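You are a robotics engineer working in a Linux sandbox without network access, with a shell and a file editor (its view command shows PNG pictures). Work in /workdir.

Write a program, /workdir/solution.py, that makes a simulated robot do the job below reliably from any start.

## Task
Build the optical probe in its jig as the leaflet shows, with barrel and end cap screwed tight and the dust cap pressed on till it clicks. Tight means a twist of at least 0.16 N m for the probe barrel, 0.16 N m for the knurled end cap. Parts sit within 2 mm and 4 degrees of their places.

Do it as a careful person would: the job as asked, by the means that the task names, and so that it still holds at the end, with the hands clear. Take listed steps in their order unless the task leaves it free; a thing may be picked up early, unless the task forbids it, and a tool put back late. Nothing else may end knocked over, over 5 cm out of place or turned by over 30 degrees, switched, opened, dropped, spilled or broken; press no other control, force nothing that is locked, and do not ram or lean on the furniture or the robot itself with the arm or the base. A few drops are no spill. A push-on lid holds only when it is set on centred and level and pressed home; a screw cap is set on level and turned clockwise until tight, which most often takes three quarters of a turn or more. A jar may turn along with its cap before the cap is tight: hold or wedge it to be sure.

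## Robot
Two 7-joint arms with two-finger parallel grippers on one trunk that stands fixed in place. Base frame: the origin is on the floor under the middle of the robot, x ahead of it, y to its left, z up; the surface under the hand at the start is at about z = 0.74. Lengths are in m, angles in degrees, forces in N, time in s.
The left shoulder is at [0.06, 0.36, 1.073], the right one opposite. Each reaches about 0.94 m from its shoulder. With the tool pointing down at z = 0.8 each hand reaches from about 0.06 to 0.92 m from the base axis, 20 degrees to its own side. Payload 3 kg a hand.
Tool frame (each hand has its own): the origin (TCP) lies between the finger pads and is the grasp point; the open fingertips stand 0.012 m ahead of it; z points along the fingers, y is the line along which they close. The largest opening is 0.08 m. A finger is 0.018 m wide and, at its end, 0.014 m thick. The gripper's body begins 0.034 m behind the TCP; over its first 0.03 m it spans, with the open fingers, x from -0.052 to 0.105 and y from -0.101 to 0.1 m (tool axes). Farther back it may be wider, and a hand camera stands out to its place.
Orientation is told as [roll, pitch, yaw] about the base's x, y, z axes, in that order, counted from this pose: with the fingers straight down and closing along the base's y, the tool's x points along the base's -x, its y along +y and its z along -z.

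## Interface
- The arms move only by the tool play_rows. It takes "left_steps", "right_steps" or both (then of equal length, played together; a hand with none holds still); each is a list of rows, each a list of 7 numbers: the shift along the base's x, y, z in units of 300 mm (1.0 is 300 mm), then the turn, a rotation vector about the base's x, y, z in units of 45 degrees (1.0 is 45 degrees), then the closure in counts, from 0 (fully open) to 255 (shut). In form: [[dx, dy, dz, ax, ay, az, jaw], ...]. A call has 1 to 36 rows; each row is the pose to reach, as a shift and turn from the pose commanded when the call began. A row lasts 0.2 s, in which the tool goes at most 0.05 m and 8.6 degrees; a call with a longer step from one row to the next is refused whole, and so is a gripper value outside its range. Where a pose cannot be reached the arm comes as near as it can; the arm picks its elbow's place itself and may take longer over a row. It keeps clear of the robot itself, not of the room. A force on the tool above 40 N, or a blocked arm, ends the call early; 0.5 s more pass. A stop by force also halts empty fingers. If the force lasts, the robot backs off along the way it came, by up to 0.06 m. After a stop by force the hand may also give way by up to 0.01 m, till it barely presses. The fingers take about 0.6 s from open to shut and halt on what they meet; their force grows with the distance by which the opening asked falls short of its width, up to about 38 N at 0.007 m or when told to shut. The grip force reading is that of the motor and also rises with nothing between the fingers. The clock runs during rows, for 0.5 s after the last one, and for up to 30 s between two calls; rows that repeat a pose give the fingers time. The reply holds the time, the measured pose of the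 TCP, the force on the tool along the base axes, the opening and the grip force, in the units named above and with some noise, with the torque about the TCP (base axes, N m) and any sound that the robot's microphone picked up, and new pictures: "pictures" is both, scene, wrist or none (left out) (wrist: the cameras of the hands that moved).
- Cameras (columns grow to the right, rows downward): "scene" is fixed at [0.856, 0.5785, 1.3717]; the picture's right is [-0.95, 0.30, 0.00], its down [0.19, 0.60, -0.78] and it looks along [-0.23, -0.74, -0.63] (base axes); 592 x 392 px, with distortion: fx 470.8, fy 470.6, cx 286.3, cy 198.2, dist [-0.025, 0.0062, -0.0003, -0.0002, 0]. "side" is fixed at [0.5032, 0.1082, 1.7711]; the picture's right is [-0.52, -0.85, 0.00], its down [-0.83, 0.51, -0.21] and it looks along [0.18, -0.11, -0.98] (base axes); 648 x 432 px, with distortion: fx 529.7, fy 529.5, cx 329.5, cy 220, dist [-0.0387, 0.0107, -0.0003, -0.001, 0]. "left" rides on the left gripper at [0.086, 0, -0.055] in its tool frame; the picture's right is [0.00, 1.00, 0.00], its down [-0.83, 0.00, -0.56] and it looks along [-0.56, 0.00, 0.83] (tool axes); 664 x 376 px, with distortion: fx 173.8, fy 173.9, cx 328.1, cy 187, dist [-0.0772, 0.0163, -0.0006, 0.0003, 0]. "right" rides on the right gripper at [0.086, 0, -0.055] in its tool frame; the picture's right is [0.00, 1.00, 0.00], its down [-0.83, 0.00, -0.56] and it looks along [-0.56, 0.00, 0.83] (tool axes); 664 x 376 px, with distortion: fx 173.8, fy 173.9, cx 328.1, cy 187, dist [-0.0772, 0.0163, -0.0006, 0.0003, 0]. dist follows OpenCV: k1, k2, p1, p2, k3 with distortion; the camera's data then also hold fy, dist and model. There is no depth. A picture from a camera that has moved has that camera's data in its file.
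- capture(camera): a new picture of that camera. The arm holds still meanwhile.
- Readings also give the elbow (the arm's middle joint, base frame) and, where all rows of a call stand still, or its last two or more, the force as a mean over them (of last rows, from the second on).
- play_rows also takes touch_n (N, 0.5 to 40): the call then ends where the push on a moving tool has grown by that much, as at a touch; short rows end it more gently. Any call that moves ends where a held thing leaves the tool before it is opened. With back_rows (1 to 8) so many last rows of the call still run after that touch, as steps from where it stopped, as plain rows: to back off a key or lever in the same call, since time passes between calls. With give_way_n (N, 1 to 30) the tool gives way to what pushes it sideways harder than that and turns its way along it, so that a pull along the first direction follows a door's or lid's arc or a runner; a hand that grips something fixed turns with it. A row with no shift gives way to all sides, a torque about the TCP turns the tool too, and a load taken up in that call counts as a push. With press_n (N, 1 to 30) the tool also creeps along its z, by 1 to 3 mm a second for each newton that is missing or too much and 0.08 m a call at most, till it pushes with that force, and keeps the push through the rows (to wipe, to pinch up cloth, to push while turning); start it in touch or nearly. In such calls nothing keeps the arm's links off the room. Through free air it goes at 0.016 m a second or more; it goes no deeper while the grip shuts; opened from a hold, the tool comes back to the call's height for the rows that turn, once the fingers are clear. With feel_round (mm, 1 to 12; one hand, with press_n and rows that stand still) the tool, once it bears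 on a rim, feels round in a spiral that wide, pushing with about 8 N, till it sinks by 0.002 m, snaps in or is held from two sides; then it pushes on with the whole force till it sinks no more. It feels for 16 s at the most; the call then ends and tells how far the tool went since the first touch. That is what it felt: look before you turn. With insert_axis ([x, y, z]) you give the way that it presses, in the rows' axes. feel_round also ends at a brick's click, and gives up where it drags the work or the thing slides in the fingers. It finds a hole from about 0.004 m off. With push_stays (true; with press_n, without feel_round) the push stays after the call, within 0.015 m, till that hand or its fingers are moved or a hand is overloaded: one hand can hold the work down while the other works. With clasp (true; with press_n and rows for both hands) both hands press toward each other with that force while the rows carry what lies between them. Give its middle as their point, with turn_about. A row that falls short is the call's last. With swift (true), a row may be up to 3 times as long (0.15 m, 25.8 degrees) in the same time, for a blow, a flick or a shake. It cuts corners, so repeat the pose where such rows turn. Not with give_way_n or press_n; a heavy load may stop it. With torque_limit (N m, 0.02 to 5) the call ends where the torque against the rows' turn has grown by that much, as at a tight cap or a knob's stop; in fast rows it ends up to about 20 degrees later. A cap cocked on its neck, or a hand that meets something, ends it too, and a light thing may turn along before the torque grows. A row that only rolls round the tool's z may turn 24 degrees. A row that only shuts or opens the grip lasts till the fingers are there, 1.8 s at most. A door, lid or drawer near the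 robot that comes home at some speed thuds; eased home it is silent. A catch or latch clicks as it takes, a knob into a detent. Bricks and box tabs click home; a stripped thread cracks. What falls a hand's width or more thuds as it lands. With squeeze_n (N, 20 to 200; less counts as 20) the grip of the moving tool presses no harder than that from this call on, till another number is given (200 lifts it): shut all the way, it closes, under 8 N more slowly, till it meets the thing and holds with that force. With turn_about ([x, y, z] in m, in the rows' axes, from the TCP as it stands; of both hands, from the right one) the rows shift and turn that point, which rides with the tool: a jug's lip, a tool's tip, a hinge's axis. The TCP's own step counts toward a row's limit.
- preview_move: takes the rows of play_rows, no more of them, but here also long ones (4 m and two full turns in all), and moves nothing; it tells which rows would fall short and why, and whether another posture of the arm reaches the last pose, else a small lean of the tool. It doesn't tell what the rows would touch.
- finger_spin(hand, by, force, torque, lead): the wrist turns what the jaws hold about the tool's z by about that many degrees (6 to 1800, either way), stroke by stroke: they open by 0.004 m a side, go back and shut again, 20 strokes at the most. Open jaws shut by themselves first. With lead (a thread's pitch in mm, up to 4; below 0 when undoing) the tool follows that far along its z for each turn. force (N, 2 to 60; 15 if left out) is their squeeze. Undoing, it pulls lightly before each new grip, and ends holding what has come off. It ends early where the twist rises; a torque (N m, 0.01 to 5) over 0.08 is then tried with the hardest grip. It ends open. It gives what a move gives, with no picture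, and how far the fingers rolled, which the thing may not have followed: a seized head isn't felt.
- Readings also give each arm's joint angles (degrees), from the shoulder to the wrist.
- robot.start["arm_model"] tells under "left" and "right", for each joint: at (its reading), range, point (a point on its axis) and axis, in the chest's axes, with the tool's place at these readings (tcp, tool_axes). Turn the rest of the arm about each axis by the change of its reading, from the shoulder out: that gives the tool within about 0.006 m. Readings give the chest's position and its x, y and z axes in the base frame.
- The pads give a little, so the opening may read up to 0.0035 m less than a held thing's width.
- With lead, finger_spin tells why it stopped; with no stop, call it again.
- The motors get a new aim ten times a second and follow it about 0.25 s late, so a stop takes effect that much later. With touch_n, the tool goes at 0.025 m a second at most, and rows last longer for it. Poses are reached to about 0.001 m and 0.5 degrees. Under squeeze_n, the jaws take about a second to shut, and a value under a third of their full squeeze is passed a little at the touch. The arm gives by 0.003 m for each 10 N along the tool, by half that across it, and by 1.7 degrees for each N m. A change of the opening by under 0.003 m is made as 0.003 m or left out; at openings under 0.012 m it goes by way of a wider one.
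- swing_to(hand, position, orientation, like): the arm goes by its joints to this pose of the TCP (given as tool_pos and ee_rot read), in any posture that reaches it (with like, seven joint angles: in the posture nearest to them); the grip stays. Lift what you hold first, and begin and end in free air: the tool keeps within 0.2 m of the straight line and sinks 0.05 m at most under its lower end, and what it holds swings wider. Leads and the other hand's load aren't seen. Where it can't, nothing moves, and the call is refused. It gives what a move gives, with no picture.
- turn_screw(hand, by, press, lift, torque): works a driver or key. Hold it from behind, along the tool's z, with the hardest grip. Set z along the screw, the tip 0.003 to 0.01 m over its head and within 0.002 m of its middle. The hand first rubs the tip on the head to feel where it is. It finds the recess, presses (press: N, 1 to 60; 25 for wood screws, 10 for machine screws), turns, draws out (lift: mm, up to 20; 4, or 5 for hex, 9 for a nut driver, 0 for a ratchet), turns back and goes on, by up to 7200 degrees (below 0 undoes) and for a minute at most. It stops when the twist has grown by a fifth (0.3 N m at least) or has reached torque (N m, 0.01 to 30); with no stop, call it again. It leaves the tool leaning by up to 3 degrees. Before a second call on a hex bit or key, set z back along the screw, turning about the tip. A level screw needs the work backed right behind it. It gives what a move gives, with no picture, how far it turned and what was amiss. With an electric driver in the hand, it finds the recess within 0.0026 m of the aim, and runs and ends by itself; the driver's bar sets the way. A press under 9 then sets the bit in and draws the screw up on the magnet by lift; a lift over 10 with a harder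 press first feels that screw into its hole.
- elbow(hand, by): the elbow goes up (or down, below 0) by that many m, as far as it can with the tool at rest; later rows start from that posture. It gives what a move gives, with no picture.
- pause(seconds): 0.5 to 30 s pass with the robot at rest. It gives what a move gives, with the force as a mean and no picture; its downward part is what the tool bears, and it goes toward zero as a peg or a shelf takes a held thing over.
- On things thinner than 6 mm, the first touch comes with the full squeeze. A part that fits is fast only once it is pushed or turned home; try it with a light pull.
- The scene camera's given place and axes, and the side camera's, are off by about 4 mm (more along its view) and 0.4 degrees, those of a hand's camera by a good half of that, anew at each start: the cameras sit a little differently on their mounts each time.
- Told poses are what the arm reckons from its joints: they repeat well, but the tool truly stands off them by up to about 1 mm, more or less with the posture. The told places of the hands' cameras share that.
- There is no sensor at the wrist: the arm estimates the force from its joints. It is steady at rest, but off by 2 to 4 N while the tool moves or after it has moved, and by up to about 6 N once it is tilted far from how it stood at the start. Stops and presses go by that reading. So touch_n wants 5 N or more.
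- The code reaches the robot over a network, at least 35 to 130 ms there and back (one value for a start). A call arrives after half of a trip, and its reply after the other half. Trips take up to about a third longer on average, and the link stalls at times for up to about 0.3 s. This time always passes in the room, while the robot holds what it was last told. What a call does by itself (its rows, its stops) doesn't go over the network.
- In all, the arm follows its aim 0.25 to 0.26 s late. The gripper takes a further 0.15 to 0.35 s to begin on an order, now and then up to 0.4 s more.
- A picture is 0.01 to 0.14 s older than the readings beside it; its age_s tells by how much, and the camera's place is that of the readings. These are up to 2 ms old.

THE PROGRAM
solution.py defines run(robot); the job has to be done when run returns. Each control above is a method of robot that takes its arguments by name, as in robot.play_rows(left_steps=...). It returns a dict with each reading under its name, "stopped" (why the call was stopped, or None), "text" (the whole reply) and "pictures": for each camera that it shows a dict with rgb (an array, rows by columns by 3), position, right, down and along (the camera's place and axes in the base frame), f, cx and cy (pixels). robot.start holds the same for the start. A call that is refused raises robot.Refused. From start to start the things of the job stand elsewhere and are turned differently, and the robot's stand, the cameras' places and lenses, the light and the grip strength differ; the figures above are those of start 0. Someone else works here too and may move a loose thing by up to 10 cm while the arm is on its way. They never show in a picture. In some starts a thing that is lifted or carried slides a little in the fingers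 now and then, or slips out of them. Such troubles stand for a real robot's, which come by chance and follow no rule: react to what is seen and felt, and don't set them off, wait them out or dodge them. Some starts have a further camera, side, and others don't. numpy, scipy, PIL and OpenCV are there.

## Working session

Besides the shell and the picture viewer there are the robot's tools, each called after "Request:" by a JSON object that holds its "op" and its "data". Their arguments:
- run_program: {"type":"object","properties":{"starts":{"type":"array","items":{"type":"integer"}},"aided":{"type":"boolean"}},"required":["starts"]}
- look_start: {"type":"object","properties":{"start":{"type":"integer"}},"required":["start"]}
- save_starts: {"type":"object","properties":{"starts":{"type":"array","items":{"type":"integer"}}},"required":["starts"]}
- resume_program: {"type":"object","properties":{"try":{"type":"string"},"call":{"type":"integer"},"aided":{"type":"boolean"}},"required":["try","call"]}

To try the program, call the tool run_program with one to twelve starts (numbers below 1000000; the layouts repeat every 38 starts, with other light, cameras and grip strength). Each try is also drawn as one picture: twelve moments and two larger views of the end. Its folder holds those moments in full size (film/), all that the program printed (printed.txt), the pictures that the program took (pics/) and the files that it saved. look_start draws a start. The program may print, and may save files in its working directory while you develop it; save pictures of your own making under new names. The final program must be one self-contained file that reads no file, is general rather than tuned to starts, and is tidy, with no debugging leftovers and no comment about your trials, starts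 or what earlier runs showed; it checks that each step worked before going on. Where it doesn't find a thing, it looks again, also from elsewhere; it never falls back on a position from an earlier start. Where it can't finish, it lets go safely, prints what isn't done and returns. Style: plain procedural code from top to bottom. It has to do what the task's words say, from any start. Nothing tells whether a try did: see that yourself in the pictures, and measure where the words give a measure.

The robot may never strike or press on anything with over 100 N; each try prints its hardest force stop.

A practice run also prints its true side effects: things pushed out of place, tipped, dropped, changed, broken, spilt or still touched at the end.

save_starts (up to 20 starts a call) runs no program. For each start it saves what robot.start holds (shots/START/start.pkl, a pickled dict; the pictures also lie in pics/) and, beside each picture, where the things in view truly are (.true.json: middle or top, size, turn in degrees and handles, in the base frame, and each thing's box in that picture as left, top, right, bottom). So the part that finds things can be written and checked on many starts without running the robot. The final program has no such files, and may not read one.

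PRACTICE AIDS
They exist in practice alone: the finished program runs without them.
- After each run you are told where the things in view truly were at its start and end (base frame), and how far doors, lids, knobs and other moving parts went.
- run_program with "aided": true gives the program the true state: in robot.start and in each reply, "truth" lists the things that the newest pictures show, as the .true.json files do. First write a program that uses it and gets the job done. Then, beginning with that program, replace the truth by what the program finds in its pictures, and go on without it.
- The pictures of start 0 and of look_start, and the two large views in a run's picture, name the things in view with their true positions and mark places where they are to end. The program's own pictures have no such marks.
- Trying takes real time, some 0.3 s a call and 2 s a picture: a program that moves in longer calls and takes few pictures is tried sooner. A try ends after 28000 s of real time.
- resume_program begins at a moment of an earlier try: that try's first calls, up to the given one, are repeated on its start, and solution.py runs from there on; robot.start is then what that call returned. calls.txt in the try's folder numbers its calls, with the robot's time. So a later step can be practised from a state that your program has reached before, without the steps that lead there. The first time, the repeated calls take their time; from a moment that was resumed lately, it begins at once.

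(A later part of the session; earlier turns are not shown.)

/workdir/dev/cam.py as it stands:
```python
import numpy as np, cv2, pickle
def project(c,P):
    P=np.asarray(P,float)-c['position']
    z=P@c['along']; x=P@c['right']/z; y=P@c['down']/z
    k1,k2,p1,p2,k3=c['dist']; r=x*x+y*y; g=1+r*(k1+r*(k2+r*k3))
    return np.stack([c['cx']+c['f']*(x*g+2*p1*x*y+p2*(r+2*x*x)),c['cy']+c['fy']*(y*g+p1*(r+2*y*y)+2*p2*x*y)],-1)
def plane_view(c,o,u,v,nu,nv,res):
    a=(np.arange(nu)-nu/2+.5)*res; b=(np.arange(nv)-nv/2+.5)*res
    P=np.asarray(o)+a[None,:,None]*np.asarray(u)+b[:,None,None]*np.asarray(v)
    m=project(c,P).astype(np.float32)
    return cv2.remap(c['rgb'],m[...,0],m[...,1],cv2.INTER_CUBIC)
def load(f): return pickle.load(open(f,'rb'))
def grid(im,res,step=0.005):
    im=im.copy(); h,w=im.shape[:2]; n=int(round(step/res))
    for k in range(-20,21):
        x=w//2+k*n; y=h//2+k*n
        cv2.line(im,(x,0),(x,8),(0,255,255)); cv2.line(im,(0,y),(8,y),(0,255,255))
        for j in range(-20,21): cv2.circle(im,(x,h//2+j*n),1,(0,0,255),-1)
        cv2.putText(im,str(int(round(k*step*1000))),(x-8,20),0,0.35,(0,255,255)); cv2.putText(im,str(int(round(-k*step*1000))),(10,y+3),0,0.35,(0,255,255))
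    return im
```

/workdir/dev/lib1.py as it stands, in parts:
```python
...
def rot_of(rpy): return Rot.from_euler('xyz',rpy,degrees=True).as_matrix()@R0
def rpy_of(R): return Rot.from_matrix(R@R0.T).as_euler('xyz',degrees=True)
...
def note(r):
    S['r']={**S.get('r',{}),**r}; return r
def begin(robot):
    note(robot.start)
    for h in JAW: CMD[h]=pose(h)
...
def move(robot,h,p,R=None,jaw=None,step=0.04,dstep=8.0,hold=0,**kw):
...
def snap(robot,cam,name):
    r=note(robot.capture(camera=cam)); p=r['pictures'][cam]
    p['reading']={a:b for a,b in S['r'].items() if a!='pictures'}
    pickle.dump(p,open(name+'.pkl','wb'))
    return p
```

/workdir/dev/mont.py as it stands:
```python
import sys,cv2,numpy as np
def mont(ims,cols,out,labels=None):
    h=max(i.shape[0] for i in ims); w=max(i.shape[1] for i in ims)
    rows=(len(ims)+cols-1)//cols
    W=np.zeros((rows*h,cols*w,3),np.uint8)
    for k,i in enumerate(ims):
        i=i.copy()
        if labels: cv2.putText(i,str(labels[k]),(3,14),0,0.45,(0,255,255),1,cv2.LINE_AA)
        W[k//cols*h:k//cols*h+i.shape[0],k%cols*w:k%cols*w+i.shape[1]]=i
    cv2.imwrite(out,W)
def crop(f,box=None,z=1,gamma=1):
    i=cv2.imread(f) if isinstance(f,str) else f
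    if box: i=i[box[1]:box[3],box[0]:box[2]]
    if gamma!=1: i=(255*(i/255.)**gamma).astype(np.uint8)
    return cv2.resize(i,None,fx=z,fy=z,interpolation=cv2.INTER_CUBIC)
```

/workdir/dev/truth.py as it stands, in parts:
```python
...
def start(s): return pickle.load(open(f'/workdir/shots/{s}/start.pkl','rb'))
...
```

Request:
{"op": "run_program", "data": {"starts": [2], "aided": true}}

```text
start 2: the program ran to its end; ended at 59 s after 38 calls; force stops 0; side effects: none; picture: runs/006_start2/film.png
truly, at the start (base frame, m): probe nose middle [0.435, -0.245, 0.764], turned -156.0 degrees; blue lens cell middle [0.488, -0.407, 0.751], turned 138.0 degrees; spacer tube middle [0.644, 0.326, 0.753], turned 101.0 degrees; red aperture stop middle [0.541, -0.124, 0.749], turned 50.0 degrees; green lens cell middle [0.629, 0.187, 0.75], turned 83.0 degrees; black baffle ring middle [0.757, -0.183, 0.749], turned -142.0 degrees; purple filter cell middle [0.579, 0.049, 0.749], turned -103.0 degrees; pressure ring middle [0.715, -0.47, 0.749], turned -19.0 degrees; probe barrel middle [0.461, 0.0, 0.765], turned -162.0 degrees; knurled end cap middle [0.662, -0.26, 0.757], turned 156.0 degrees; dust cap middle [0.566, -0.293, 0.75], turned -170.0 degrees; probe leaflet middle [0.949, 0.01, 0.873], turned -84.0 degrees
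truly, at the end (base frame, m): probe nose middle [0.435, -0.245, 0.764], turned -156.0 degrees; blue lens cell middle [0.488, -0.407, 0.751], turned 138.0 degrees; red aperture stop middle [0.541, -0.124, 0.749], turned 50.0 degrees; green lens cell middle [0.629, 0.187, 0.75], turned 83.0 degrees; black baffle ring middle [0.757, -0.183, 0.749], turned -142.0 degrees; purple filter cell middle [0.579, 0.049, 0.749], turned -103.0 degrees; pressure ring middle [0.715, -0.47, 0.749], turned -19.0 degrees; probe barrel middle [0.461, 0.0, 0.765], turned -162.0 degrees; knurled end cap middle [0.662, -0.26, 0.757], turned 156.0 degrees; dust cap middle [0.566, -0.293, 0.75], turned -170.0 degrees; probe leaflet middle [0.949, 0.01, 0.873], turned -84.0 degrees
 t 30.6 [0.7428, -0.1326, 0.8111] [0.0, 0.0, -19.9] err [-0.  -0.2  0.1] [-0.  -0.   0.1] F [-0.2, -0.1, 0.6] M [0.07, 0.16, 0.0] o 0.0799 0.2 
 t 32.0 [0.7429, -0.1325, 0.8813] [0.0, -0.1, -19.8] err [ 0.1 -0.1  0.3] [-0.  -0.1  0.2] F [0.9, 0.6, 0.0] M [-0.03, 0.35, -0.22] o 0.0799 0.1 
 t 33.6 [0.6617, -0.1032, 0.8113] [0.0, -0.1, -19.8] err [-0.3 -0.2  0.3] [-0.  -0.1  0.2] F [0.0, 0.3, 0.4] M [0.07, 0.3, -0.09] o 0.0799 0.1 
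 t 37.0 [0.6847, -0.0413, 0.8112] [0.0, 0.1, 70.2] err [ 0.1 -0.3  0.2] [-0.1  0.   0.2] F [0.2, 0.6, 0.1] M [0.08, 0.21, -0.18] o 0.0799 0.1 
 t 40.4 [0.5999, -0.0801, 0.8106] [0.1, 0.1, 159.9] err [-0.1  0.3 -0.4] [-0.1 -0.1 -0.1] F [1.0, 0.9, 0.8] M [-0.17, 0.23, -0.18] o 0.0799 0.1 
 t 42.0 [0.6616, -0.1032, 0.8815] [0.0, 0.1, 159.8] err [-0.4 -0.2  0.5] [-0.  -0.1 -0.2] F [0.0, 0.2, 0.6] M [-0.11, 0.14, -0.06] o 0.0799 0.1 
 t 45.4 [0.6624, -0.103, 0.8409] [0.1, -0.1, 69.8] err [ 0.4  0.  -0.1] [ 0.1  0.1 -0.2] F [0.8, 0.9, 1.0] M [-0.26, 0.24, 0.07] o 0.0799 0.1 
 t 48.8 [0.715, -0.1215, 0.8112] [0.2, 0.1, -20.0] err [0.4 0.7 0.2] [ 0.2  0.  -0. ] F [-0.2, 0.3, 0.8] M [-0.19, 0.3, -0.12] o 0.0799 0.0 
 t 52.2 [0.6394, -0.1651, 0.8108] [0.0, -0.1, -110.0] err [-0.  -0.1 -0.2] [-0.1  0.  -0. ] F [0.5, 1.0, 0.6] M [-0.1, 0.2, -0.02] o 0.0799 0.1 
 t 53.8 [0.6618, -0.103, 0.8809] [0.0, -0.2, -109.8] err [-0.2  0.  -0.1] [-0.2  0.1  0.2] F [0.2, 0.2, 0.4] M [-0.08, 0.08, -0.22] o 0.0799 0.1 
 t 57.2 [0.662, -0.1029, 0.8807] [-0.1, 0.0, -19.8] err [ 0.   0.1 -0.3] [-0.1  0.   0.2] F [-0.1, 0.4, 0.5] M [-0.06, 0.31, -0.22] o 0.0799 0.1 
 t 58.8 [0.7237, -0.1257, 0.8106] [-0.1, 0.1, -19.8] err [-0.3 -0.1 -0.4] [-0.1  0.1  0.2] F [1.3, -0.8, 0.2] M [0.09, 0.23, -0.15] o 0.0799 0.0
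```

```bash
cd /workdir; python3 -c "
import sys; sys.path.insert(0,'dev')
from mont import *
from cam import *
d='runs/006_start2/'
ims=[]
for n in ['hand0','hand1','hand2']:
    c=load(d+n+'.pkl'); o=np.array(c['reading']['right_tool_pos'])
    im=plane_view(c,o+[0,0,0.08],[-0.8,-0.6,0],[0,0,-1],640,480,0.0005)[:,:,::-1]
    ims.append(grid(crop(im,None,1,0.7),0.0005,0.02))
for n in ['pad0','pad1']:
    c=load(d+n+'.pkl'); o=np.array(c['reading']['right_tool_pos'])
    im=plane_view(c,o,[-0.8,-0.6,0],[0,0,-1],640,480,0.0002 if n=='pad0' else 0.000125)[:,:,::-1]
    ims.append(grid(crop(im,None,1,0.5),0.0002 if n=='pad0' else 0.000125,0.01))
ims.append(crop('runs/004_start2/fingers0.png',(200,215,300,290),6.4,0.5))
mont(ims,3,'view/b.png')
"
```

```text
(no output)
```

View /workdir/view/b.png

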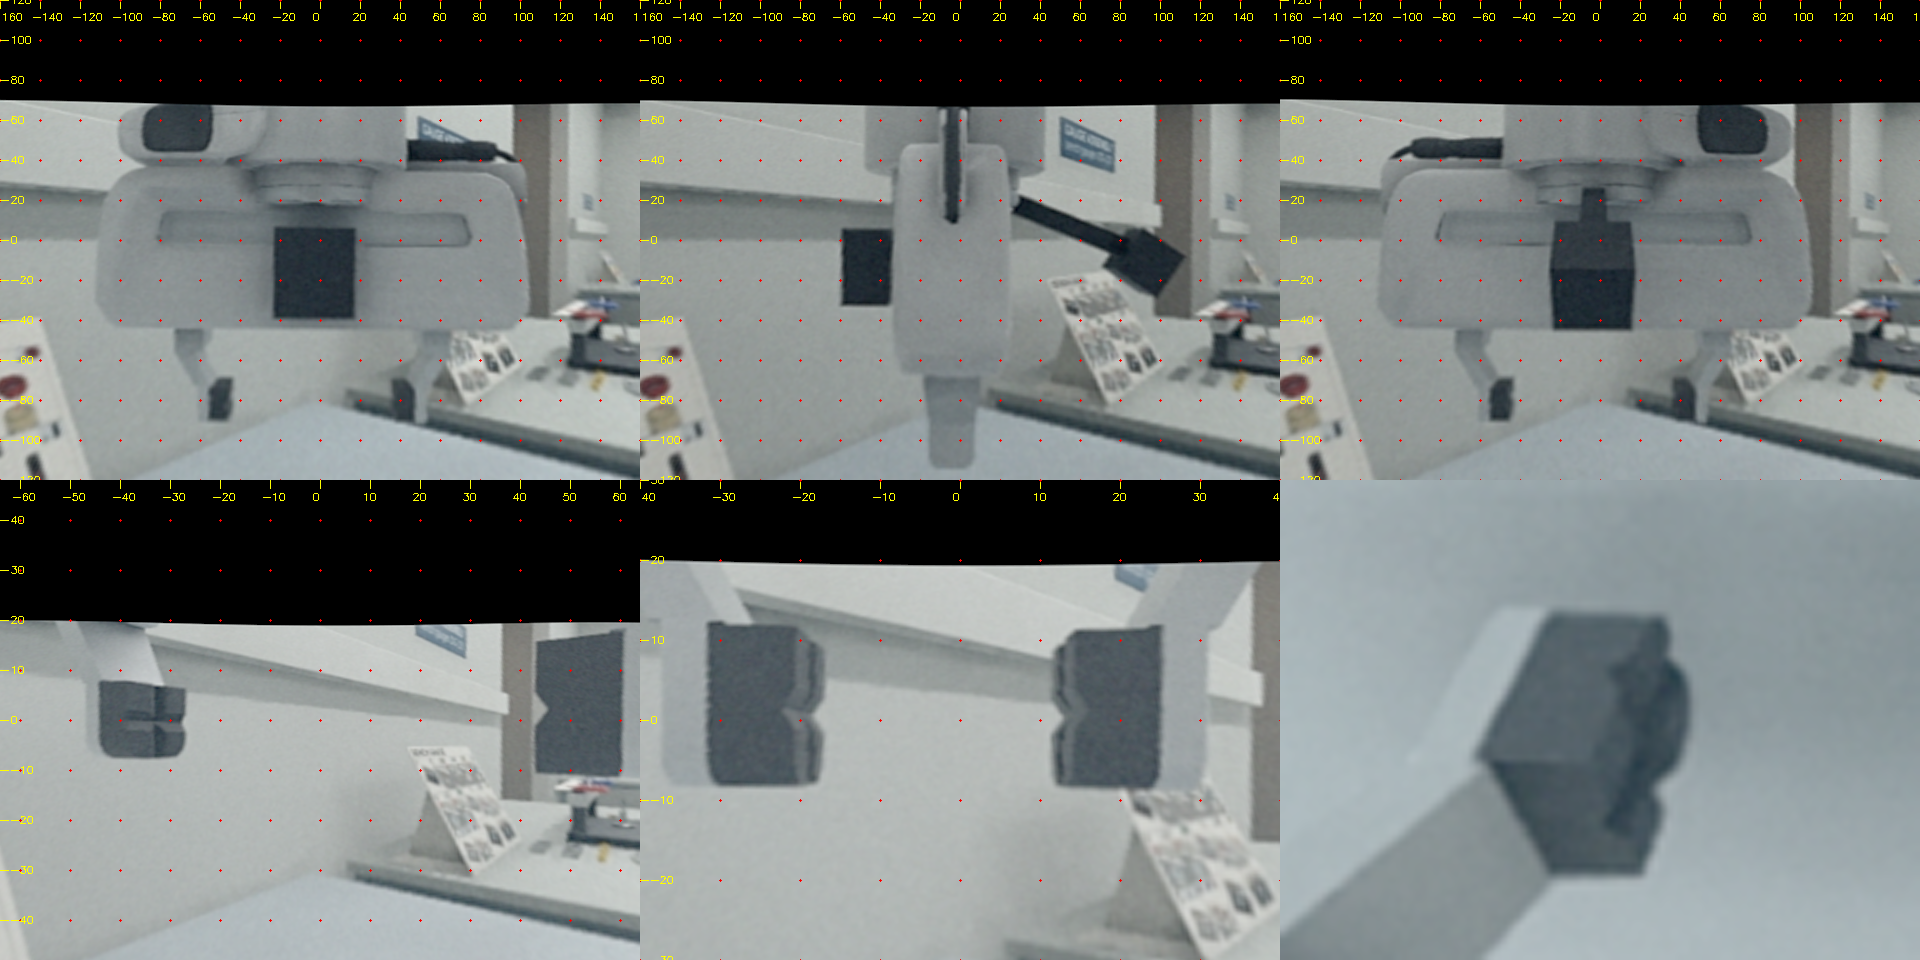

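```bash
cd /workdir; cat > dev/vis1.py <<'E'
import numpy as np, cv2
from scipy.spatial.transform import Rotation as Rot
from scipy.optimize import least_squares
from scipy.ndimage import gaussian_filter1d
def make_view(pic, fix=np.zeros(6)):
    axes=np.column_stack([pic['right'],pic['down'],pic['along']])
    u,_,vt=np.linalg.svd(axes); axes=u@vt
    v=dict(told=(np.array(pic['position'],float),axes),f=np.array([pic['f'],pic.get('fy',pic['f'])]),c=np.array([pic['cx'],pic['cy']]),dist=np.array(pic.get('dist',np.zeros(5)),float),rgb=pic['rgb'].astype(np.float32))
    return mounted(v,fix)
def mounted(v,fix):
    p,a=v['told']
    return {**v,'pos':p+a@fix[:3],'axes':a@Rot.from_rotvec(fix[3:]).as_matrix()}
def project(v,P):
    q=(np.asarray(P,float)-v['pos'])@v['axes']
    z=np.maximum(q[...,2],1e-4); x=q[...,0]/z; y=q[...,1]/z
    k1,k2,p1,p2,k3=v['dist']; r=x*x+y*y; g=1+r*(k1+r*(k2+r*k3))
    return v['c']+v['f']*np.stack([x*g+2*p1*x*y+p2*(r+2*x*x),y*g+p1*(r+2*y*y)+2*p2*x*y],-1)
def sample(v,P):
    m=project(v,P).astype(np.float32)
    return cv2.remap(v['rgb'],m[...,0],m[...,1],cv2.INTER_CUBIC,borderMode=cv2.BORDER_REPLICATE)
def edge_points(v,P,N,reach,sign=0):
    step=0.0001
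    t=np.arange(-reach,reach+step/2,step)
    S=sample(v,P[:,None]+t[None,:,None]*N[:,None])
    G=gaussian_filter1d(S,3,axis=1,order=1,mode='nearest')
    g=np.linalg.norm(G,axis=2) if sign==0 else sign*G.mean(2)
    k=np.clip(g.argmax(1),1,len(t)-2); i=np.arange(len(P))
    a,b,c=g[i,k-1],g[i,k],g[i,k+1]
    off=t[k]+step*np.clip(0.5*(a-c)/np.minimum(a-2*b+c,-1e-9),-1,1)
    return P+off[:,None]*N,b,off
def hexagon(c,yaw,af,n=10):
    a=np.repeat(yaw+np.arange(6)*np.pi/3,n); s=np.tile(np.linspace(-0.22,0.22,n),6)*af
    N=np.stack([np.cos(a),np.sin(a),0*a],1); T=np.stack([-np.sin(a),np.cos(a),0*a],1)
    return c+N*af/2+T*s[:,None],N,a
def circle(c,r,n=90):
    a=np.arange(n)*2*np.pi/n; N=np.stack([np.cos(a),np.sin(a),0*a],1)
    return c+r*N,N
def on_plane(v,q,z):
    d=q@v['axes'].T
    return v['pos']+d*((z-v['pos'][2])/d[:,2])[:,None]
def calibrate(views,J,yaw,af=0.033,z=0.776):
    x=np.r_[np.zeros(6),J[0],J[1],yaw,af]
    for reach in (0.005,0.002,0.001):
        obs=[]
        for v0 in views:
            v=mounted(v0,x[:6]); P,N,a=hexagon(np.array([x[6],x[7],z]),x[8],x[9])
            E,w,_=edge_points(v,P,N,reach,1)
            obs.append(((E-v['pos'])@v['axes'],a-x[8]))
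        def res(x,split=False):
            o=[]
            for v0,(q,a) in zip(views,obs):
                E=on_plane(mounted(v0,x[:6]),q,z)
                o.append(((E[:,0]-x[6])*np.cos(a+x[8])+(E[:,1]-x[7])*np.sin(a+x[8])-x[9]/2)/0.0002)
            return o if split else np.r_[np.concatenate(o),x[:3]/0.003,x[3:6]/0.005]
        x=least_squares(res,x,loss='soft_l1',x_scale=1e-3).x
    return x,res(x,True),obs
E
python3 -c "
import sys; sys.path.insert(0,'dev')
from vis1 import *
from cam import load
np.set_printoptions(suppress=True,precision=3,linewidth=150)
V=[make_view(load(f'runs/006_start2/cal{k}.pkl')) for k in range(12)]
for sub in [range(1,12),[1,2,4,5],[1,2,3,8],[2,4,5,7,10],[1,2,3,6,7],[1,2,8,9,7]]:
  x,r,obs=calibrate([V[k] for k in sub],[0.662,-0.103],np.pi/6)
  print(list(sub),x[:3]*1000,np.degrees(x[3:6]),x[6:8]*1000,np.degrees(x[8]).round(2),(x[9]*1000).round(2))
  if len(sub)>8:
    for k,e,(q,a) in zip(sub,r,obs):
      A=np.c_[np.cos(a+x[8]),np.sin(a+x[8]),0*a+1]; s=np.linalg.lstsq(A,e*0.2,rcond=None)[0]; print('  ',k,s,(e*.2-A@s).std().round(3))
"
```

```text
[1, 2, 3, 4, 5, 6, 7, 8, 9, 10, 11] [ 0.089 -0.735  0.975] [-0.292  0.068  0.201] [ 661.296 -102.227] 29.86 32.21
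   1 [-0.034  0.002  0.009] 0.075
   2 [-0.152  0.056 -0.011] 0.087
   3 [ 0.305 -0.244 -0.086] 0.042
   4 [ 0.115 -0.318  0.051] 0.052
   5 [-0.119  0.005 -0.083] 0.177
   6 [0.109 0.2   0.042] 0.125
   7 [0.015 0.001 0.071] 0.065
   8 [-0.038 -0.191  0.023] 0.046
   9 [-0.29   0.242 -0.103] 0.128
   10 [ 0.082  0.273 -0.058] 0.115
   11 [0.04  0.004 0.034] 0.047
[1, 2, 4, 5] [-0.26  -0.24   1.155] [-0.113  0.188  0.195] [ 661.223 -102.296] 29.87 32.18
[1, 2, 3, 8] [ 0.863 -0.998  0.654] [-0.506 -0.349  0.239] [ 661.428 -102.423] 29.61 32.28
[2, 4, 5, 7, 10] [ 0.107 -0.461  0.954] [-0.204  0.025  0.016] [ 661.299 -102.245] 29.97 32.22
[1, 2, 3, 6, 7] [ 0.629 -0.436  1.09 ] [-0.203 -0.127  0.245] [ 661.412 -102.086] 29.66 32.21
[1, 2, 8, 9, 7] [-0.416 -1.043  0.67 ] [-0.422  0.331  0.17 ] [ 661.174 -102.168] 29.96 32.28
```

```bash
cd /workdir; cat dev/lib1.py > solution.py; cat >> solution.py <<'E'
def run(robot):
    begin(robot)
    move(robot,'left',[0.45,0.45,1.05])
    h='right'; J=np.array([0.662,-0.103,0.776]); k=0
    for yaw,off,hh in [(0,0,0.16),(0,0.086,0.09),(90,0.02,0.09),(180,0.02,0.09),(180,0.086,0.16),(90,0.086,0.12),(0,0.03,0.09),(-90,0.02,0.09),(-90,0.086,0.16),(0,0.086,0.16),(0,0.02,0.09)]:
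        R=rot_of([0,0,yaw-20]); 
        move(robot,h,J+[0,0,hh]+R@np.array([off-0.086,0,0.055]),R,0)
        snap(robot,h,f'cal{k}a'); note(robot.pause(seconds=0.5)); snap(robot,h,f'cal{k}b');  note(robot.pause(seconds=1)); snap(robot,h,f'cal{k}c'); k+=1
E
```

```text
(no output)
```

Request:
{"op": "run_program", "data": {"starts": [40], "aided": true}}

```text
start 40: the program ran to its end; ended at 60 s after 67 calls; force stops 0; side effects: none; picture: runs/007_start40/film.png
truly, at the start (base frame, m): probe nose middle [0.435, -0.245, 0.764], turned -156.0 degrees; blue lens cell middle [0.488, -0.407, 0.751], turned 138.0 degrees; spacer tube middle [0.644, 0.326, 0.753], turned 101.0 degrees; red aperture stop middle [0.541, -0.124, 0.749], turned 50.0 degrees; green lens cell middle [0.629, 0.187, 0.75], turned 83.0 degrees; black baffle ring middle [0.757, -0.183, 0.749], turned -142.0 degrees; purple filter cell middle [0.579, 0.049, 0.749], turned -103.0 degrees; pressure ring middle [0.715, -0.47, 0.749], turned -19.0 degrees; probe barrel middle [0.461, 0.0, 0.765], turned -162.0 degrees; knurled end cap middle [0.662, -0.26, 0.757], turned 156.0 degrees; dust cap middle [0.566, -0.293, 0.75], turned -170.0 degrees
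truly, at the end (base frame, m): probe nose middle [0.435, -0.245, 0.764], turned -156.0 degrees; blue lens cell middle [0.488, -0.407, 0.751], turned 138.0 degrees; spacer tube middle [0.644, 0.326, 0.753], turned 101.0 degrees; red aperture stop middle [0.541, -0.124, 0.749], turned 50.0 degrees; green lens cell middle [0.629, 0.187, 0.75], turned 83.0 degrees; black baffle ring middle [0.757, -0.183, 0.749], turned -142.0 degrees; purple filter cell middle [0.579, 0.049, 0.749], turned -103.0 degrees; pressure ring middle [0.715, -0.47, 0.749], turned -19.0 degrees; probe barrel middle [0.461, 0.0, 0.765], turned -162.0 degrees; knurled end cap middle [0.662, -0.26, 0.757], turned 156.0 degrees; dust cap middle [0.566, -0.293, 0.75], turned -170.0 degrees; probe leaflet middle [0.949, 0.01, 0.873], turned -84.0 degrees
```

```bash
cd /workdir; cat > dev/t1.py <<'E'
import sys; sys.path.insert(0,'dev')
from vis1 import *
from cam import load
np.set_printoptions(suppress=True,precision=2,linewidth=150)
L={(k,s):load(f'runs/007_start40/cal{k}{s}.pkl') for k in range(11) for s in 'abc'}
V=[make_view(p) for p in L.values()]
x,r,obs=calibrate(V,[0.662,-0.103],np.pi/6)
print(x[:3]*1000,np.degrees(x[3:6]),x[6:8]*1000,np.degrees(x[8]).round(2),(x[9]*1000).round(2))
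for k,e,(q,a) in zip(L,r,obs):
    A=np.c_[np.cos(a+x[8]),np.sin(a+x[8]),0*a+1]; s=np.linalg.lstsq(A,e*0.2,rcond=None)[0]; p=L[k]
    print(k,s,(e*.2-A@s).std().round(3),p['age_s'],p['position']*1000,np.array(p['reading']['chest position'])*1000,p['reading']['right_joint angles'] if k[1]=='a' else '')
E
python3 dev/t1.py
```

```text
[0.48 1.84 1.09] [-0.32  0.07 -0.15] [660.05 -98.5 ] 29.96 32.06
(0, 'a') [ 0.11  0.04 -0.08] 0.081 0.105 [ 662.8 -101.4  937.2] [   0.    -0.1 1073. ] [15.3, 42.5, 4.0, 84.0, -3.4, 53.7, 40.1]
(0, 'b') [ 0.14 -0.01 -0.08] 0.076 0.102 [ 662.8 -101.4  937.1] [   0.    -0.1 1073. ] 
(0, 'c') [ 0.11  0.   -0.09] 0.073 0.1 [ 662.8 -101.4  937.1] [   0.    -0.1 1073. ] 
(1, 'a') [ 0.13  0.06 -0.03] 0.133 0.116 [582.  -72.3 866.2] [   0.    -0.1 1073. ] [19.2, 39.1, 4.1, 102.4, -4.2, 38.7, 45.6]
(1, 'b') [-0.03  0.01 -0.04] 0.127 0.103 [582.1 -72.3 866.4] [   0.    -0.1 1073. ] 
(1, 'c') [ 0.07  0.03 -0.06] 0.134 0.102 [582.1 -72.3 866.4] [   0.    -0.1 1073. ] 
(2, 'a') [-0.06  0.42  0.09] 0.04 0.094 [ 656.1 -119.9  866.3] [  -0.1   -0.1 1073. ] [10.0, 48.5, 20.5, 88.4, -21.0, 47.1, -31.5]
(2, 'b') [ 0.03 -0.01  0.09] 0.047 0.114 [ 656.  -119.9  866.2] [   0.    -0.1 1073. ] 
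(2, 'c') [ 0.01 -0.04  0.07] 0.048 0.113 [ 656.  -119.9  866.1] [   0.    -0.1 1073. ] 
(3, 'a') [ 0.07 -0.38  0.05] 0.058 0.095 [ 681.  -107.2  866.8] [   0.1    0.  1073. ] [-8.8, 40.6, 37.0, 111.9, -38.0, 39.8, -108.5]
(3, 'b') [0.08 0.21 0.08] 0.05 0.092 [ 680.9 -107.4  866.2] [   0.    -0.1 1073. ] 
(3, 'c') [0.07 0.27 0.08] 0.052 0.091 [ 680.9 -107.3  866.3] [   0.    -0.1 1073. ] 
(4, 'a') [0.34 0.08 0.02] 0.185 0.121 [ 743.7 -130.5  936.7] [   0.1   -0.1 1073. ] [-13.2, 40.2, 41.5, 101.5, -33.3, 51.1, -116.9]
(4, 'b') [-0.14 -0.06 -0.01] 0.244 0.108 [ 743.2 -130.6  936.2] [   0.    -0.1 1073. ] 
(4, 'c') [-0.07 -0.07  0.  ] 0.234 0.106 [ 743.3 -130.6  936.2] [   0.    -0.1 1073. ] 
(5, 'a') [-0.14 -0.38 -0.02] 0.116 0.099 [ 633.2 -181.4  895.8] [   0.    -0.1 1073. ] [2.2, 38.4, 23.0, 102.3, -20.6, 43.4, -34.1]
(5, 'b') [-0.1  -0.14 -0.04] 0.162 0.119 [ 633.2 -182.2  895.8] [   0.    -0.1 1073. ] 
(5, 'c') [-0.07 -0.16 -0.02] 0.167 0.108 [ 633.2 -182.2  895.8] [   0.    -0.1 1073. ] 
(6, 'a') [ 0.14 -0.2   0.06] 0.067 0.1 [634.4 -91.4 865.7] [   0.    -0.1 1073. ] [16.2, 45.3, 4.3, 91.0, -4.2, 43.7, 42.6]
(6, 'b') [-0.05  0.07  0.08] 0.075 0.097 [634.4 -91.6 866. ] [   0.    -0.1 1073. ] 
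(6, 'c') [-0.04  0.08  0.07] 0.067 0.109 [634.4 -91.6 866. ] [   0.    -0.1 1073. ] 
(7, 'a') [-0.32  0.22  0.06] 0.049 0.112 [668.8 -82.8 866.6] [   0.    -0.1 1073. ] [34.9, 34.6, -16.4, 112.9, 16.6, 34.5, 117.5]
(7, 'b') [-0.04 -0.02  0.1 ] 0.049 0.108 [669.  -82.9 866.7] [   0.    -0.1 1073. ] 
(7, 'c') [-0.06 -0.1   0.1 ] 0.052 0.107 [669.  -83.  866.7] [   0.    -0.1 1073. ] 
(8, 'a') [-0.07  0.08 -0.09] 0.211 0.114 [691.7 -20.7 935.7] [   0.1   -0.2 1073. ] [52.7, 36.8, -33.2, 102.2, 25.7, 48.7, 117.5]
(8, 'b') [-0.06 -0.25 -0.14] 0.239 0.101 [691.8 -20.8 935.9] [   0.    -0.1 1073. ] 
(8, 'c') [-0.06 -0.26 -0.17] 0.228 0.123 [691.8 -20.8 935.9] [   0.    -0.1 1073. ] 
(9, 'a') [ 0.13 -0.1  -0.11] 0.159 0.109 [582.6 -72.3 935.9] [   0.    -0.1 1073. ] [37.3, 32.7, -15.8, 102.9, 12.0, 45.9, 35.4]
(9, 'b') [-0.01 -0.08 -0.16] 0.188 0.096 [582.5 -72.1 935.9] [   0.    -0.1 1073. ] 
(9, 'c') [-0.   -0.11 -0.17] 0.179 0.118 [582.5 -72.1 935.9] [   0.    -0.1 1073. ] 
(10, 'a') [-0.28  0.41  0.07] 0.044 0.092 [643.8 -94.4 866.2] [  -0.3    0.  1073. ] [30.7, 47.6, -13.7, 88.0, 14.3, 46.1, 31.4]
(10, 'b') [-0.03  0.05  0.07] 0.057 0.122 [643.6 -94.7 865.8] [   0.    -0.1 1073. ] 
(10, 'c') [-0.02  0.08  0.08] 0.058 0.11 [643.6 -94.7 865.8] [   0.    -0.1 1073. ] 
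```

```bash
cd /workdir; cat dev/lib1.py > solution.py; cat >> solution.py <<'E'
def run(robot):
    begin(robot)
    T={t['name']:t for t in robot.start['truth']}
    R=rot_of([0,0,0]); k=0
    for h,x,y in [('left',0.47,0.22),('left',0.72,0.22),('left',0.4,0.5),('right',0.72,-0.1),('right',0.47,-0.1),('right',0.47,-0.42),('right',0.72,-0.42)]:
        move(robot,h,[x,y,0.97],R,hold=2)
        if y<0.4:
            p=snap(robot,h,f'sur{k}'); k+=1
            T.update({t['name']:t for t in p['reading']['truth']})
    pickle.dump(T,open('T.pkl','wb'))
    for h in ('right','left'):
        L=[t for t in T.values() if t['name']!='probe leaflet' and (t['centre'][1]<0.03)==(h=='right')]
        for t in sorted(L,key=lambda t:t['centre'][0]):
            c=t['centre']; top=t['foot_top_z'][1]; n=t['name'].replace('probe ','').split()[0]
            yaw=0 if c[0]<0.68 else (170 if h=='right' else 150)
            R=rot_of([0,0,yaw])
            if abs(rpy_of(CMD[h][1])[2]-yaw)>10: move(robot,h,[0.62,CMD[h][0][1],0.88],R)
            hh=0.11 if n!='barrel' else 0.12
            move(robot,h,np.array([c[0],c[1],top+hh])+R@np.array([0.015-0.086,0,0.055]),R,hold=3)
            snap(robot,h,n)
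        move(robot,h,CMD[h][0]+[0,0,0.1])
        if h=='right': move(robot,h,[0.4,-0.5,0.97],rot_of([0,0,60]))
E
```

```text
(no output)
```

Request:
{"op": "run_program", "data": {"starts": [4,7,12,14,29,33], "aided": true}}

```text
start 4: the program ran to its end; ended at 57 s after 39 calls; force stops 0; side effects: none; picture: runs/008_start4/film.png
truly, at the start (base frame, m): probe nose middle [0.406, -0.058, 0.764], turned -148.0 degrees; blue lens cell middle [0.669, -0.25, 0.751], turned -19.0 degrees; spacer tube middle [0.474, 0.116, 0.753], turned -42.0 degrees; red aperture stop middle [0.678, -0.08, 0.749], turned -168.0 degrees; green lens cell middle [0.609, 0.183, 0.75], turned -141.0 degrees; black baffle ring middle [0.634, -0.35, 0.749], turned -102.0 degrees; purple filter cell middle [0.496, 0.267, 0.749], turned -38.0 degrees; pressure ring middle [0.761, -0.135, 0.749], turned -131.0 degrees; probe barrel middle [0.52, -0.075, 0.765], turned -111.0 degrees; knurled end cap middle [0.489, -0.267, 0.757], turned -161.0 degrees; dust cap middle [0.851, -0.305, 0.75], turned 140.0 degrees
truly, at the end (base frame, m): probe nose middle [0.406, -0.058, 0.764], turned -148.0 degrees; blue lens cell middle [0.669, -0.25, 0.751], turned -19.0 degrees; spacer tube middle [0.474, 0.116, 0.753], turned -42.0 degrees; red aperture stop middle [0.678, -0.08, 0.749], turned -168.0 degrees; green lens cell middle [0.609, 0.183, 0.75], turned -141.0 degrees; black baffle ring middle [0.634, -0.35, 0.749], turned -102.0 degrees; purple filter cell middle [0.496, 0.267, 0.749], turned -38.0 degrees; pressure ring middle [0.761, -0.135, 0.749], turned -131.0 degrees; probe barrel middle [0.52, -0.075, 0.765], turned -111.0 degrees; knurled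 end cap middle [0.489, -0.267, 0.757], turned -161.0 degrees; dust cap middle [0.851, -0.305, 0.75], turned 140.0 degrees; probe leaflet middle [0.921, -0.042, 0.873], turned -91.0 degrees

start 7: the program ran to its end; ended at 60 s after 40 calls; force stops 0; side effects: none; picture: runs/008_start7/film.png
truly, at the start (base frame, m): probe nose middle [0.484, -0.047, 0.764], turned 158.0 degrees; blue lens cell middle [0.798, -0.359, 0.751], turned -105.0 degrees; spacer tube middle [0.469, 0.194, 0.753], turned -52.0 degrees; red aperture stop middle [0.577, -0.426, 0.749], turned 148.0 degrees; green lens cell middle [0.712, 0.017, 0.75], turned 158.0 degrees; black baffle ring middle [0.729, -0.177, 0.749], turned -94.0 degrees; purple filter cell middle [0.544, 0.036, 0.749], turned -179.0 degrees; pressure ring middle [0.472, -0.219, 0.749], turned -109.0 degrees; probe barrel middle [0.701, 0.207, 0.765], turned 17.0 degrees; knurled end cap middle [0.724, -0.101, 0.757], turned -4.0 degrees; dust cap middle [0.561, -0.222, 0.75], turned 32.0 degrees; probe leaflet middle [0.882, -0.077, 0.873], turned -91.0 degrees
truly, at the end (base frame, m): probe nose middle [0.484, -0.047, 0.764], turned 158.0 degrees; blue lens cell middle [0.798, -0.359, 0.751], turned -105.0 degrees; spacer tube middle [0.493, 0.273, 0.753], turned -51.0 degrees; red aperture stop middle [0.577, -0.426, 0.749], turned 148.0 degrees; green lens cell middle [0.712, 0.017, 0.75], turned 158.0 degrees; black baffle ring middle [0.729, -0.177, 0.749], turned -94.0 degrees; purple filter cell middle [0.544, 0.036, 0.749], turned -179.0 degrees; pressure ring middle [0.472, -0.219, 0.749], turned -109.0 degrees; probe barrel middle [0.701, 0.207, 0.765], turned 17.0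 degrees; knurled end cap middle [0.724, -0.101, 0.757], turned -4.0 degrees; dust cap middle [0.561, -0.222, 0.75], turned 32.0 degrees; probe leaflet middle [0.882, -0.077, 0.873], turned -91.0 degrees

start 12: the program ran to its end; ended at 55 s after 39 calls; force stops 0; side effects: none; picture: runs/008_start12/film.png
truly, at the start (base frame, m): probe nose middle [0.643, 0.037, 0.764], turned 101.0 degrees; blue lens cell middle [0.724, -0.296, 0.751], turned -175.0 degrees; spacer tube middle [0.639, -0.158, 0.753], turned -102.0 degrees; red aperture stop middle [0.606, -0.379, 0.749], turned 132.0 degrees; green lens cell middle [0.492, -0.054, 0.75], turned -137.0 degrees; black baffle ring middle [0.843, -0.151, 0.749], turned -97.0 degrees; purple filter cell middle [0.627, 0.126, 0.749], turned -21.0 degrees; pressure ring middle [0.544, -0.138, 0.749], turned 140.0 degrees; probe barrel middle [0.818, -0.042, 0.765], turned -5.0 degrees; knurled end cap middle [0.794, -0.268, 0.757], turned 172.0 degrees; dust cap middle [0.642, -0.02, 0.75], turned 63.0 degrees
truly, at the end (base frame, m): probe nose middle [0.643, 0.037, 0.764], turned 101.0 degrees; blue lens cell middle [0.724, -0.296, 0.751], turned -175.0 degrees; spacer tube middle [0.639, -0.158, 0.753], turned -102.0 degrees; red aperture stop middle [0.606, -0.379, 0.749], turned 132.0 degrees; green lens cell middle [0.492, -0.054, 0.75], turned -137.0 degrees; black baffle ring middle [0.843, -0.151, 0.749], turned -97.0 degrees; purple filter cell middle [0.627, 0.126, 0.749], turned -21.0 degrees; pressure ring middle [0.544, -0.138, 0.749], turned 140.0 degrees; probe barrel middle [0.732, 0.013, 0.765], turned 35.0 degrees; knurled end cap middle [0.794, -0.268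, 0.757], turned 172.0 degrees; dust cap middle [0.642, -0.02, 0.75], turned 63.0 degrees; probe leaflet middle [1.013, -0.185, 0.873], turned -88.0 degrees

start 14: the program ran to its end; ended at 64 s after 40 calls; force stops 0; side effects: none; picture: runs/008_start14/film.png
truly, at the start (base frame, m): probe nose middle [0.796, 0.195, 0.764], turned -131.0 degrees; blue lens cell middle [0.713, -0.218, 0.751], turned -91.0 degrees; spacer tube middle [0.588, 0.022, 0.753], turned -145.0 degrees; red aperture stop middle [0.847, -0.289, 0.749], turned -114.0 degrees; green lens cell middle [0.78, 0.002, 0.75], turned 18.0 degrees; black baffle ring middle [0.886, -0.446, 0.749], turned -81.0 degrees; purple filter cell middle [0.652, -0.132, 0.749], turned 89.0 degrees; pressure ring middle [0.577, -0.329, 0.749], turned 16.0 degrees; probe barrel middle [0.863, -0.144, 0.765], turned 103.0 degrees; knurled end cap middle [0.648, -0.455, 0.757], turned -77.0 degrees; dust cap middle [0.64, -0.348, 0.75], turned 40.0 degrees
truly, at the end (base frame, m): probe nose middle [0.796, 0.195, 0.764], turned -131.0 degrees; blue lens cell middle [0.713, -0.218, 0.751], turned -91.0 degrees; spacer tube middle [0.588, 0.022, 0.753], turned -145.0 degrees; red aperture stop middle [0.847, -0.289, 0.749], turned -114.0 degrees; green lens cell middle [0.78, 0.002, 0.75], turned 18.0 degrees; black baffle ring middle [0.886, -0.446, 0.749], turned -81.0 degrees; purple filter cell middle [0.652, -0.132, 0.749], turned 89.0 degrees; pressure ring middle [0.577, -0.329, 0.749], turned 16.0 degrees; probe barrel middle [0.863, -0.144, 0.765], turned 103.0 degrees; knurled end cap middle [0.648, -0.455, 0.757], turned -77.0 degrees; dust cap middle [0.64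, -0.348, 0.75], turned 40.0 degrees

start 29: the program ran to its end; ended at 60 s after 40 calls; force stops 0; side effects: none; picture: runs/008_start29/film.png
truly, at the start (base frame, m): probe nose middle [0.55, -0.102, 0.764], turned -44.0 degrees; blue lens cell middle [0.547, -0.248, 0.751], turned 61.0 degrees; spacer tube middle [0.722, 0.125, 0.753], turned 112.0 degrees; red aperture stop middle [0.687, -0.323, 0.749], turned 22.0 degrees; green lens cell middle [0.509, 0.259, 0.75], turned -123.0 degrees; black baffle ring middle [0.489, -0.316, 0.749], turned -106.0 degrees; purple filter cell middle [0.445, 0.079, 0.749], turned -9.0 degrees; pressure ring middle [0.785, -0.221, 0.749], turned 57.0 degrees; probe barrel middle [0.731, -0.125, 0.765], turned -87.0 degrees; knurled end cap middle [0.739, -0.483, 0.757], turned -114.0 degrees; dust cap middle [0.816, -0.057, 0.75], turned -4.0 degrees; probe leaflet middle [0.973, -0.1, 0.873], turned -90.0 degrees
truly, at the end (base frame, m): probe nose middle [0.55, -0.102, 0.764], turned -44.0 degrees; blue lens cell middle [0.547, -0.248, 0.751], turned 61.0 degrees; spacer tube middle [0.722, 0.125, 0.753], turned 112.0 degrees; red aperture stop middle [0.687, -0.323, 0.749], turned 22.0 degrees; green lens cell middle [0.509, 0.259, 0.75], turned -123.0 degrees; black baffle ring middle [0.489, -0.316, 0.749], turned -106.0 degrees; purple filter cell middle [0.445, 0.079, 0.749], turned -9.0 degrees; pressure ring middle [0.785, -0.221, 0.749], turned 57.0 degrees; probe barrel middle [0.731, -0.125, 0.765], turned -87.0 degrees; knurled end cap middle [0.739, -0.483, 0.757], turned -114.0 degrees; dust cap middle [0.816, -0.057, 0.75], turned -4.0 degrees

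start 33: the program ran to its end; ended at 59 s after 40 calls; force stops 0; side effects: none; picture: runs/008_start33/film.png
truly, at the start (base frame, m): probe nose middle [0.784, -0.011, 0.764], turned 155.0 degrees; blue lens cell middle [0.562, -0.19, 0.751], turned 58.0 degrees; spacer tube middle [0.657, 0.26, 0.753], turned 138.0 degrees; red aperture stop middle [0.771, -0.332, 0.749], turned -44.0 degrees; green lens cell middle [0.631, -0.139, 0.75], turned 91.0 degrees; black baffle ring middle [0.763, -0.431, 0.749], turned 123.0 degrees; purple filter cell middle [0.855, -0.201, 0.749], turned 64.0 degrees; pressure ring middle [0.767, -0.255, 0.749], turned 33.0 degrees; probe barrel middle [0.784, 0.129, 0.765], turned 11.0 degrees; knurled end cap middle [0.681, -0.278, 0.757], turned -102.0 degrees; dust cap middle [0.854, -0.101, 0.75], turned 96.0 degrees
truly, at the end (base frame, m): probe nose middle [0.784, -0.011, 0.764], turned 155.0 degrees; blue lens cell middle [0.562, -0.19, 0.751], turned 58.0 degrees; spacer tube middle [0.657, 0.26, 0.753], turned 138.0 degrees; red aperture stop middle [0.771, -0.332, 0.749], turned -44.0 degrees; green lens cell middle [0.631, -0.139, 0.75], turned 91.0 degrees; black baffle ring middle [0.763, -0.431, 0.749], turned 123.0 degrees; purple filter cell middle [0.855, -0.201, 0.749], turned 64.0 degrees; pressure ring middle [0.767, -0.255, 0.749], turned 33.0 degrees; probe barrel middle [0.784, 0.129, 0.765], turned 11.0 degrees; knurled end cap middle [0.631, -0.224, 0.757], turned -106.0 degrees; dust cap middle [0.854, -0.101, 0.75], turned 96.0 degrees
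```

```bash
cd /workdir; ls runs; python3 -c "
import sys,glob; sys.path.insert(0,'dev')
from mont import *
from cam import *
ims=[]
for d in sorted(glob.glob('runs/0*'))[-6:]:
    T=load(d+'/T.pkl'); T={k.replace('probe ','').split()[0]:t for k,t in T.items()}
    for n in ['nose','knurled','pressure','black','spacer','red','green','dust']:
        c=load(d+'/'+n+'.pkl'); t=T[n]; u=c['right']; v=np.cross(u,[0,0,1])
        ims.append(crop(plane_view(c,t['centre'][:2]+[t['foot_top_z'][1]-(0.012 if n=='knurled' else 0)],u,v,236,236,0.00028)[:,:,::-1],None,1,0.7))
mont(ims,8,'view/b.png')
"
```

```text
003_start2
004_start2
005_start2
006_start2
007_start40
008_start12
008_start14
008_start29
008_start33
008_start4
008_start7
```

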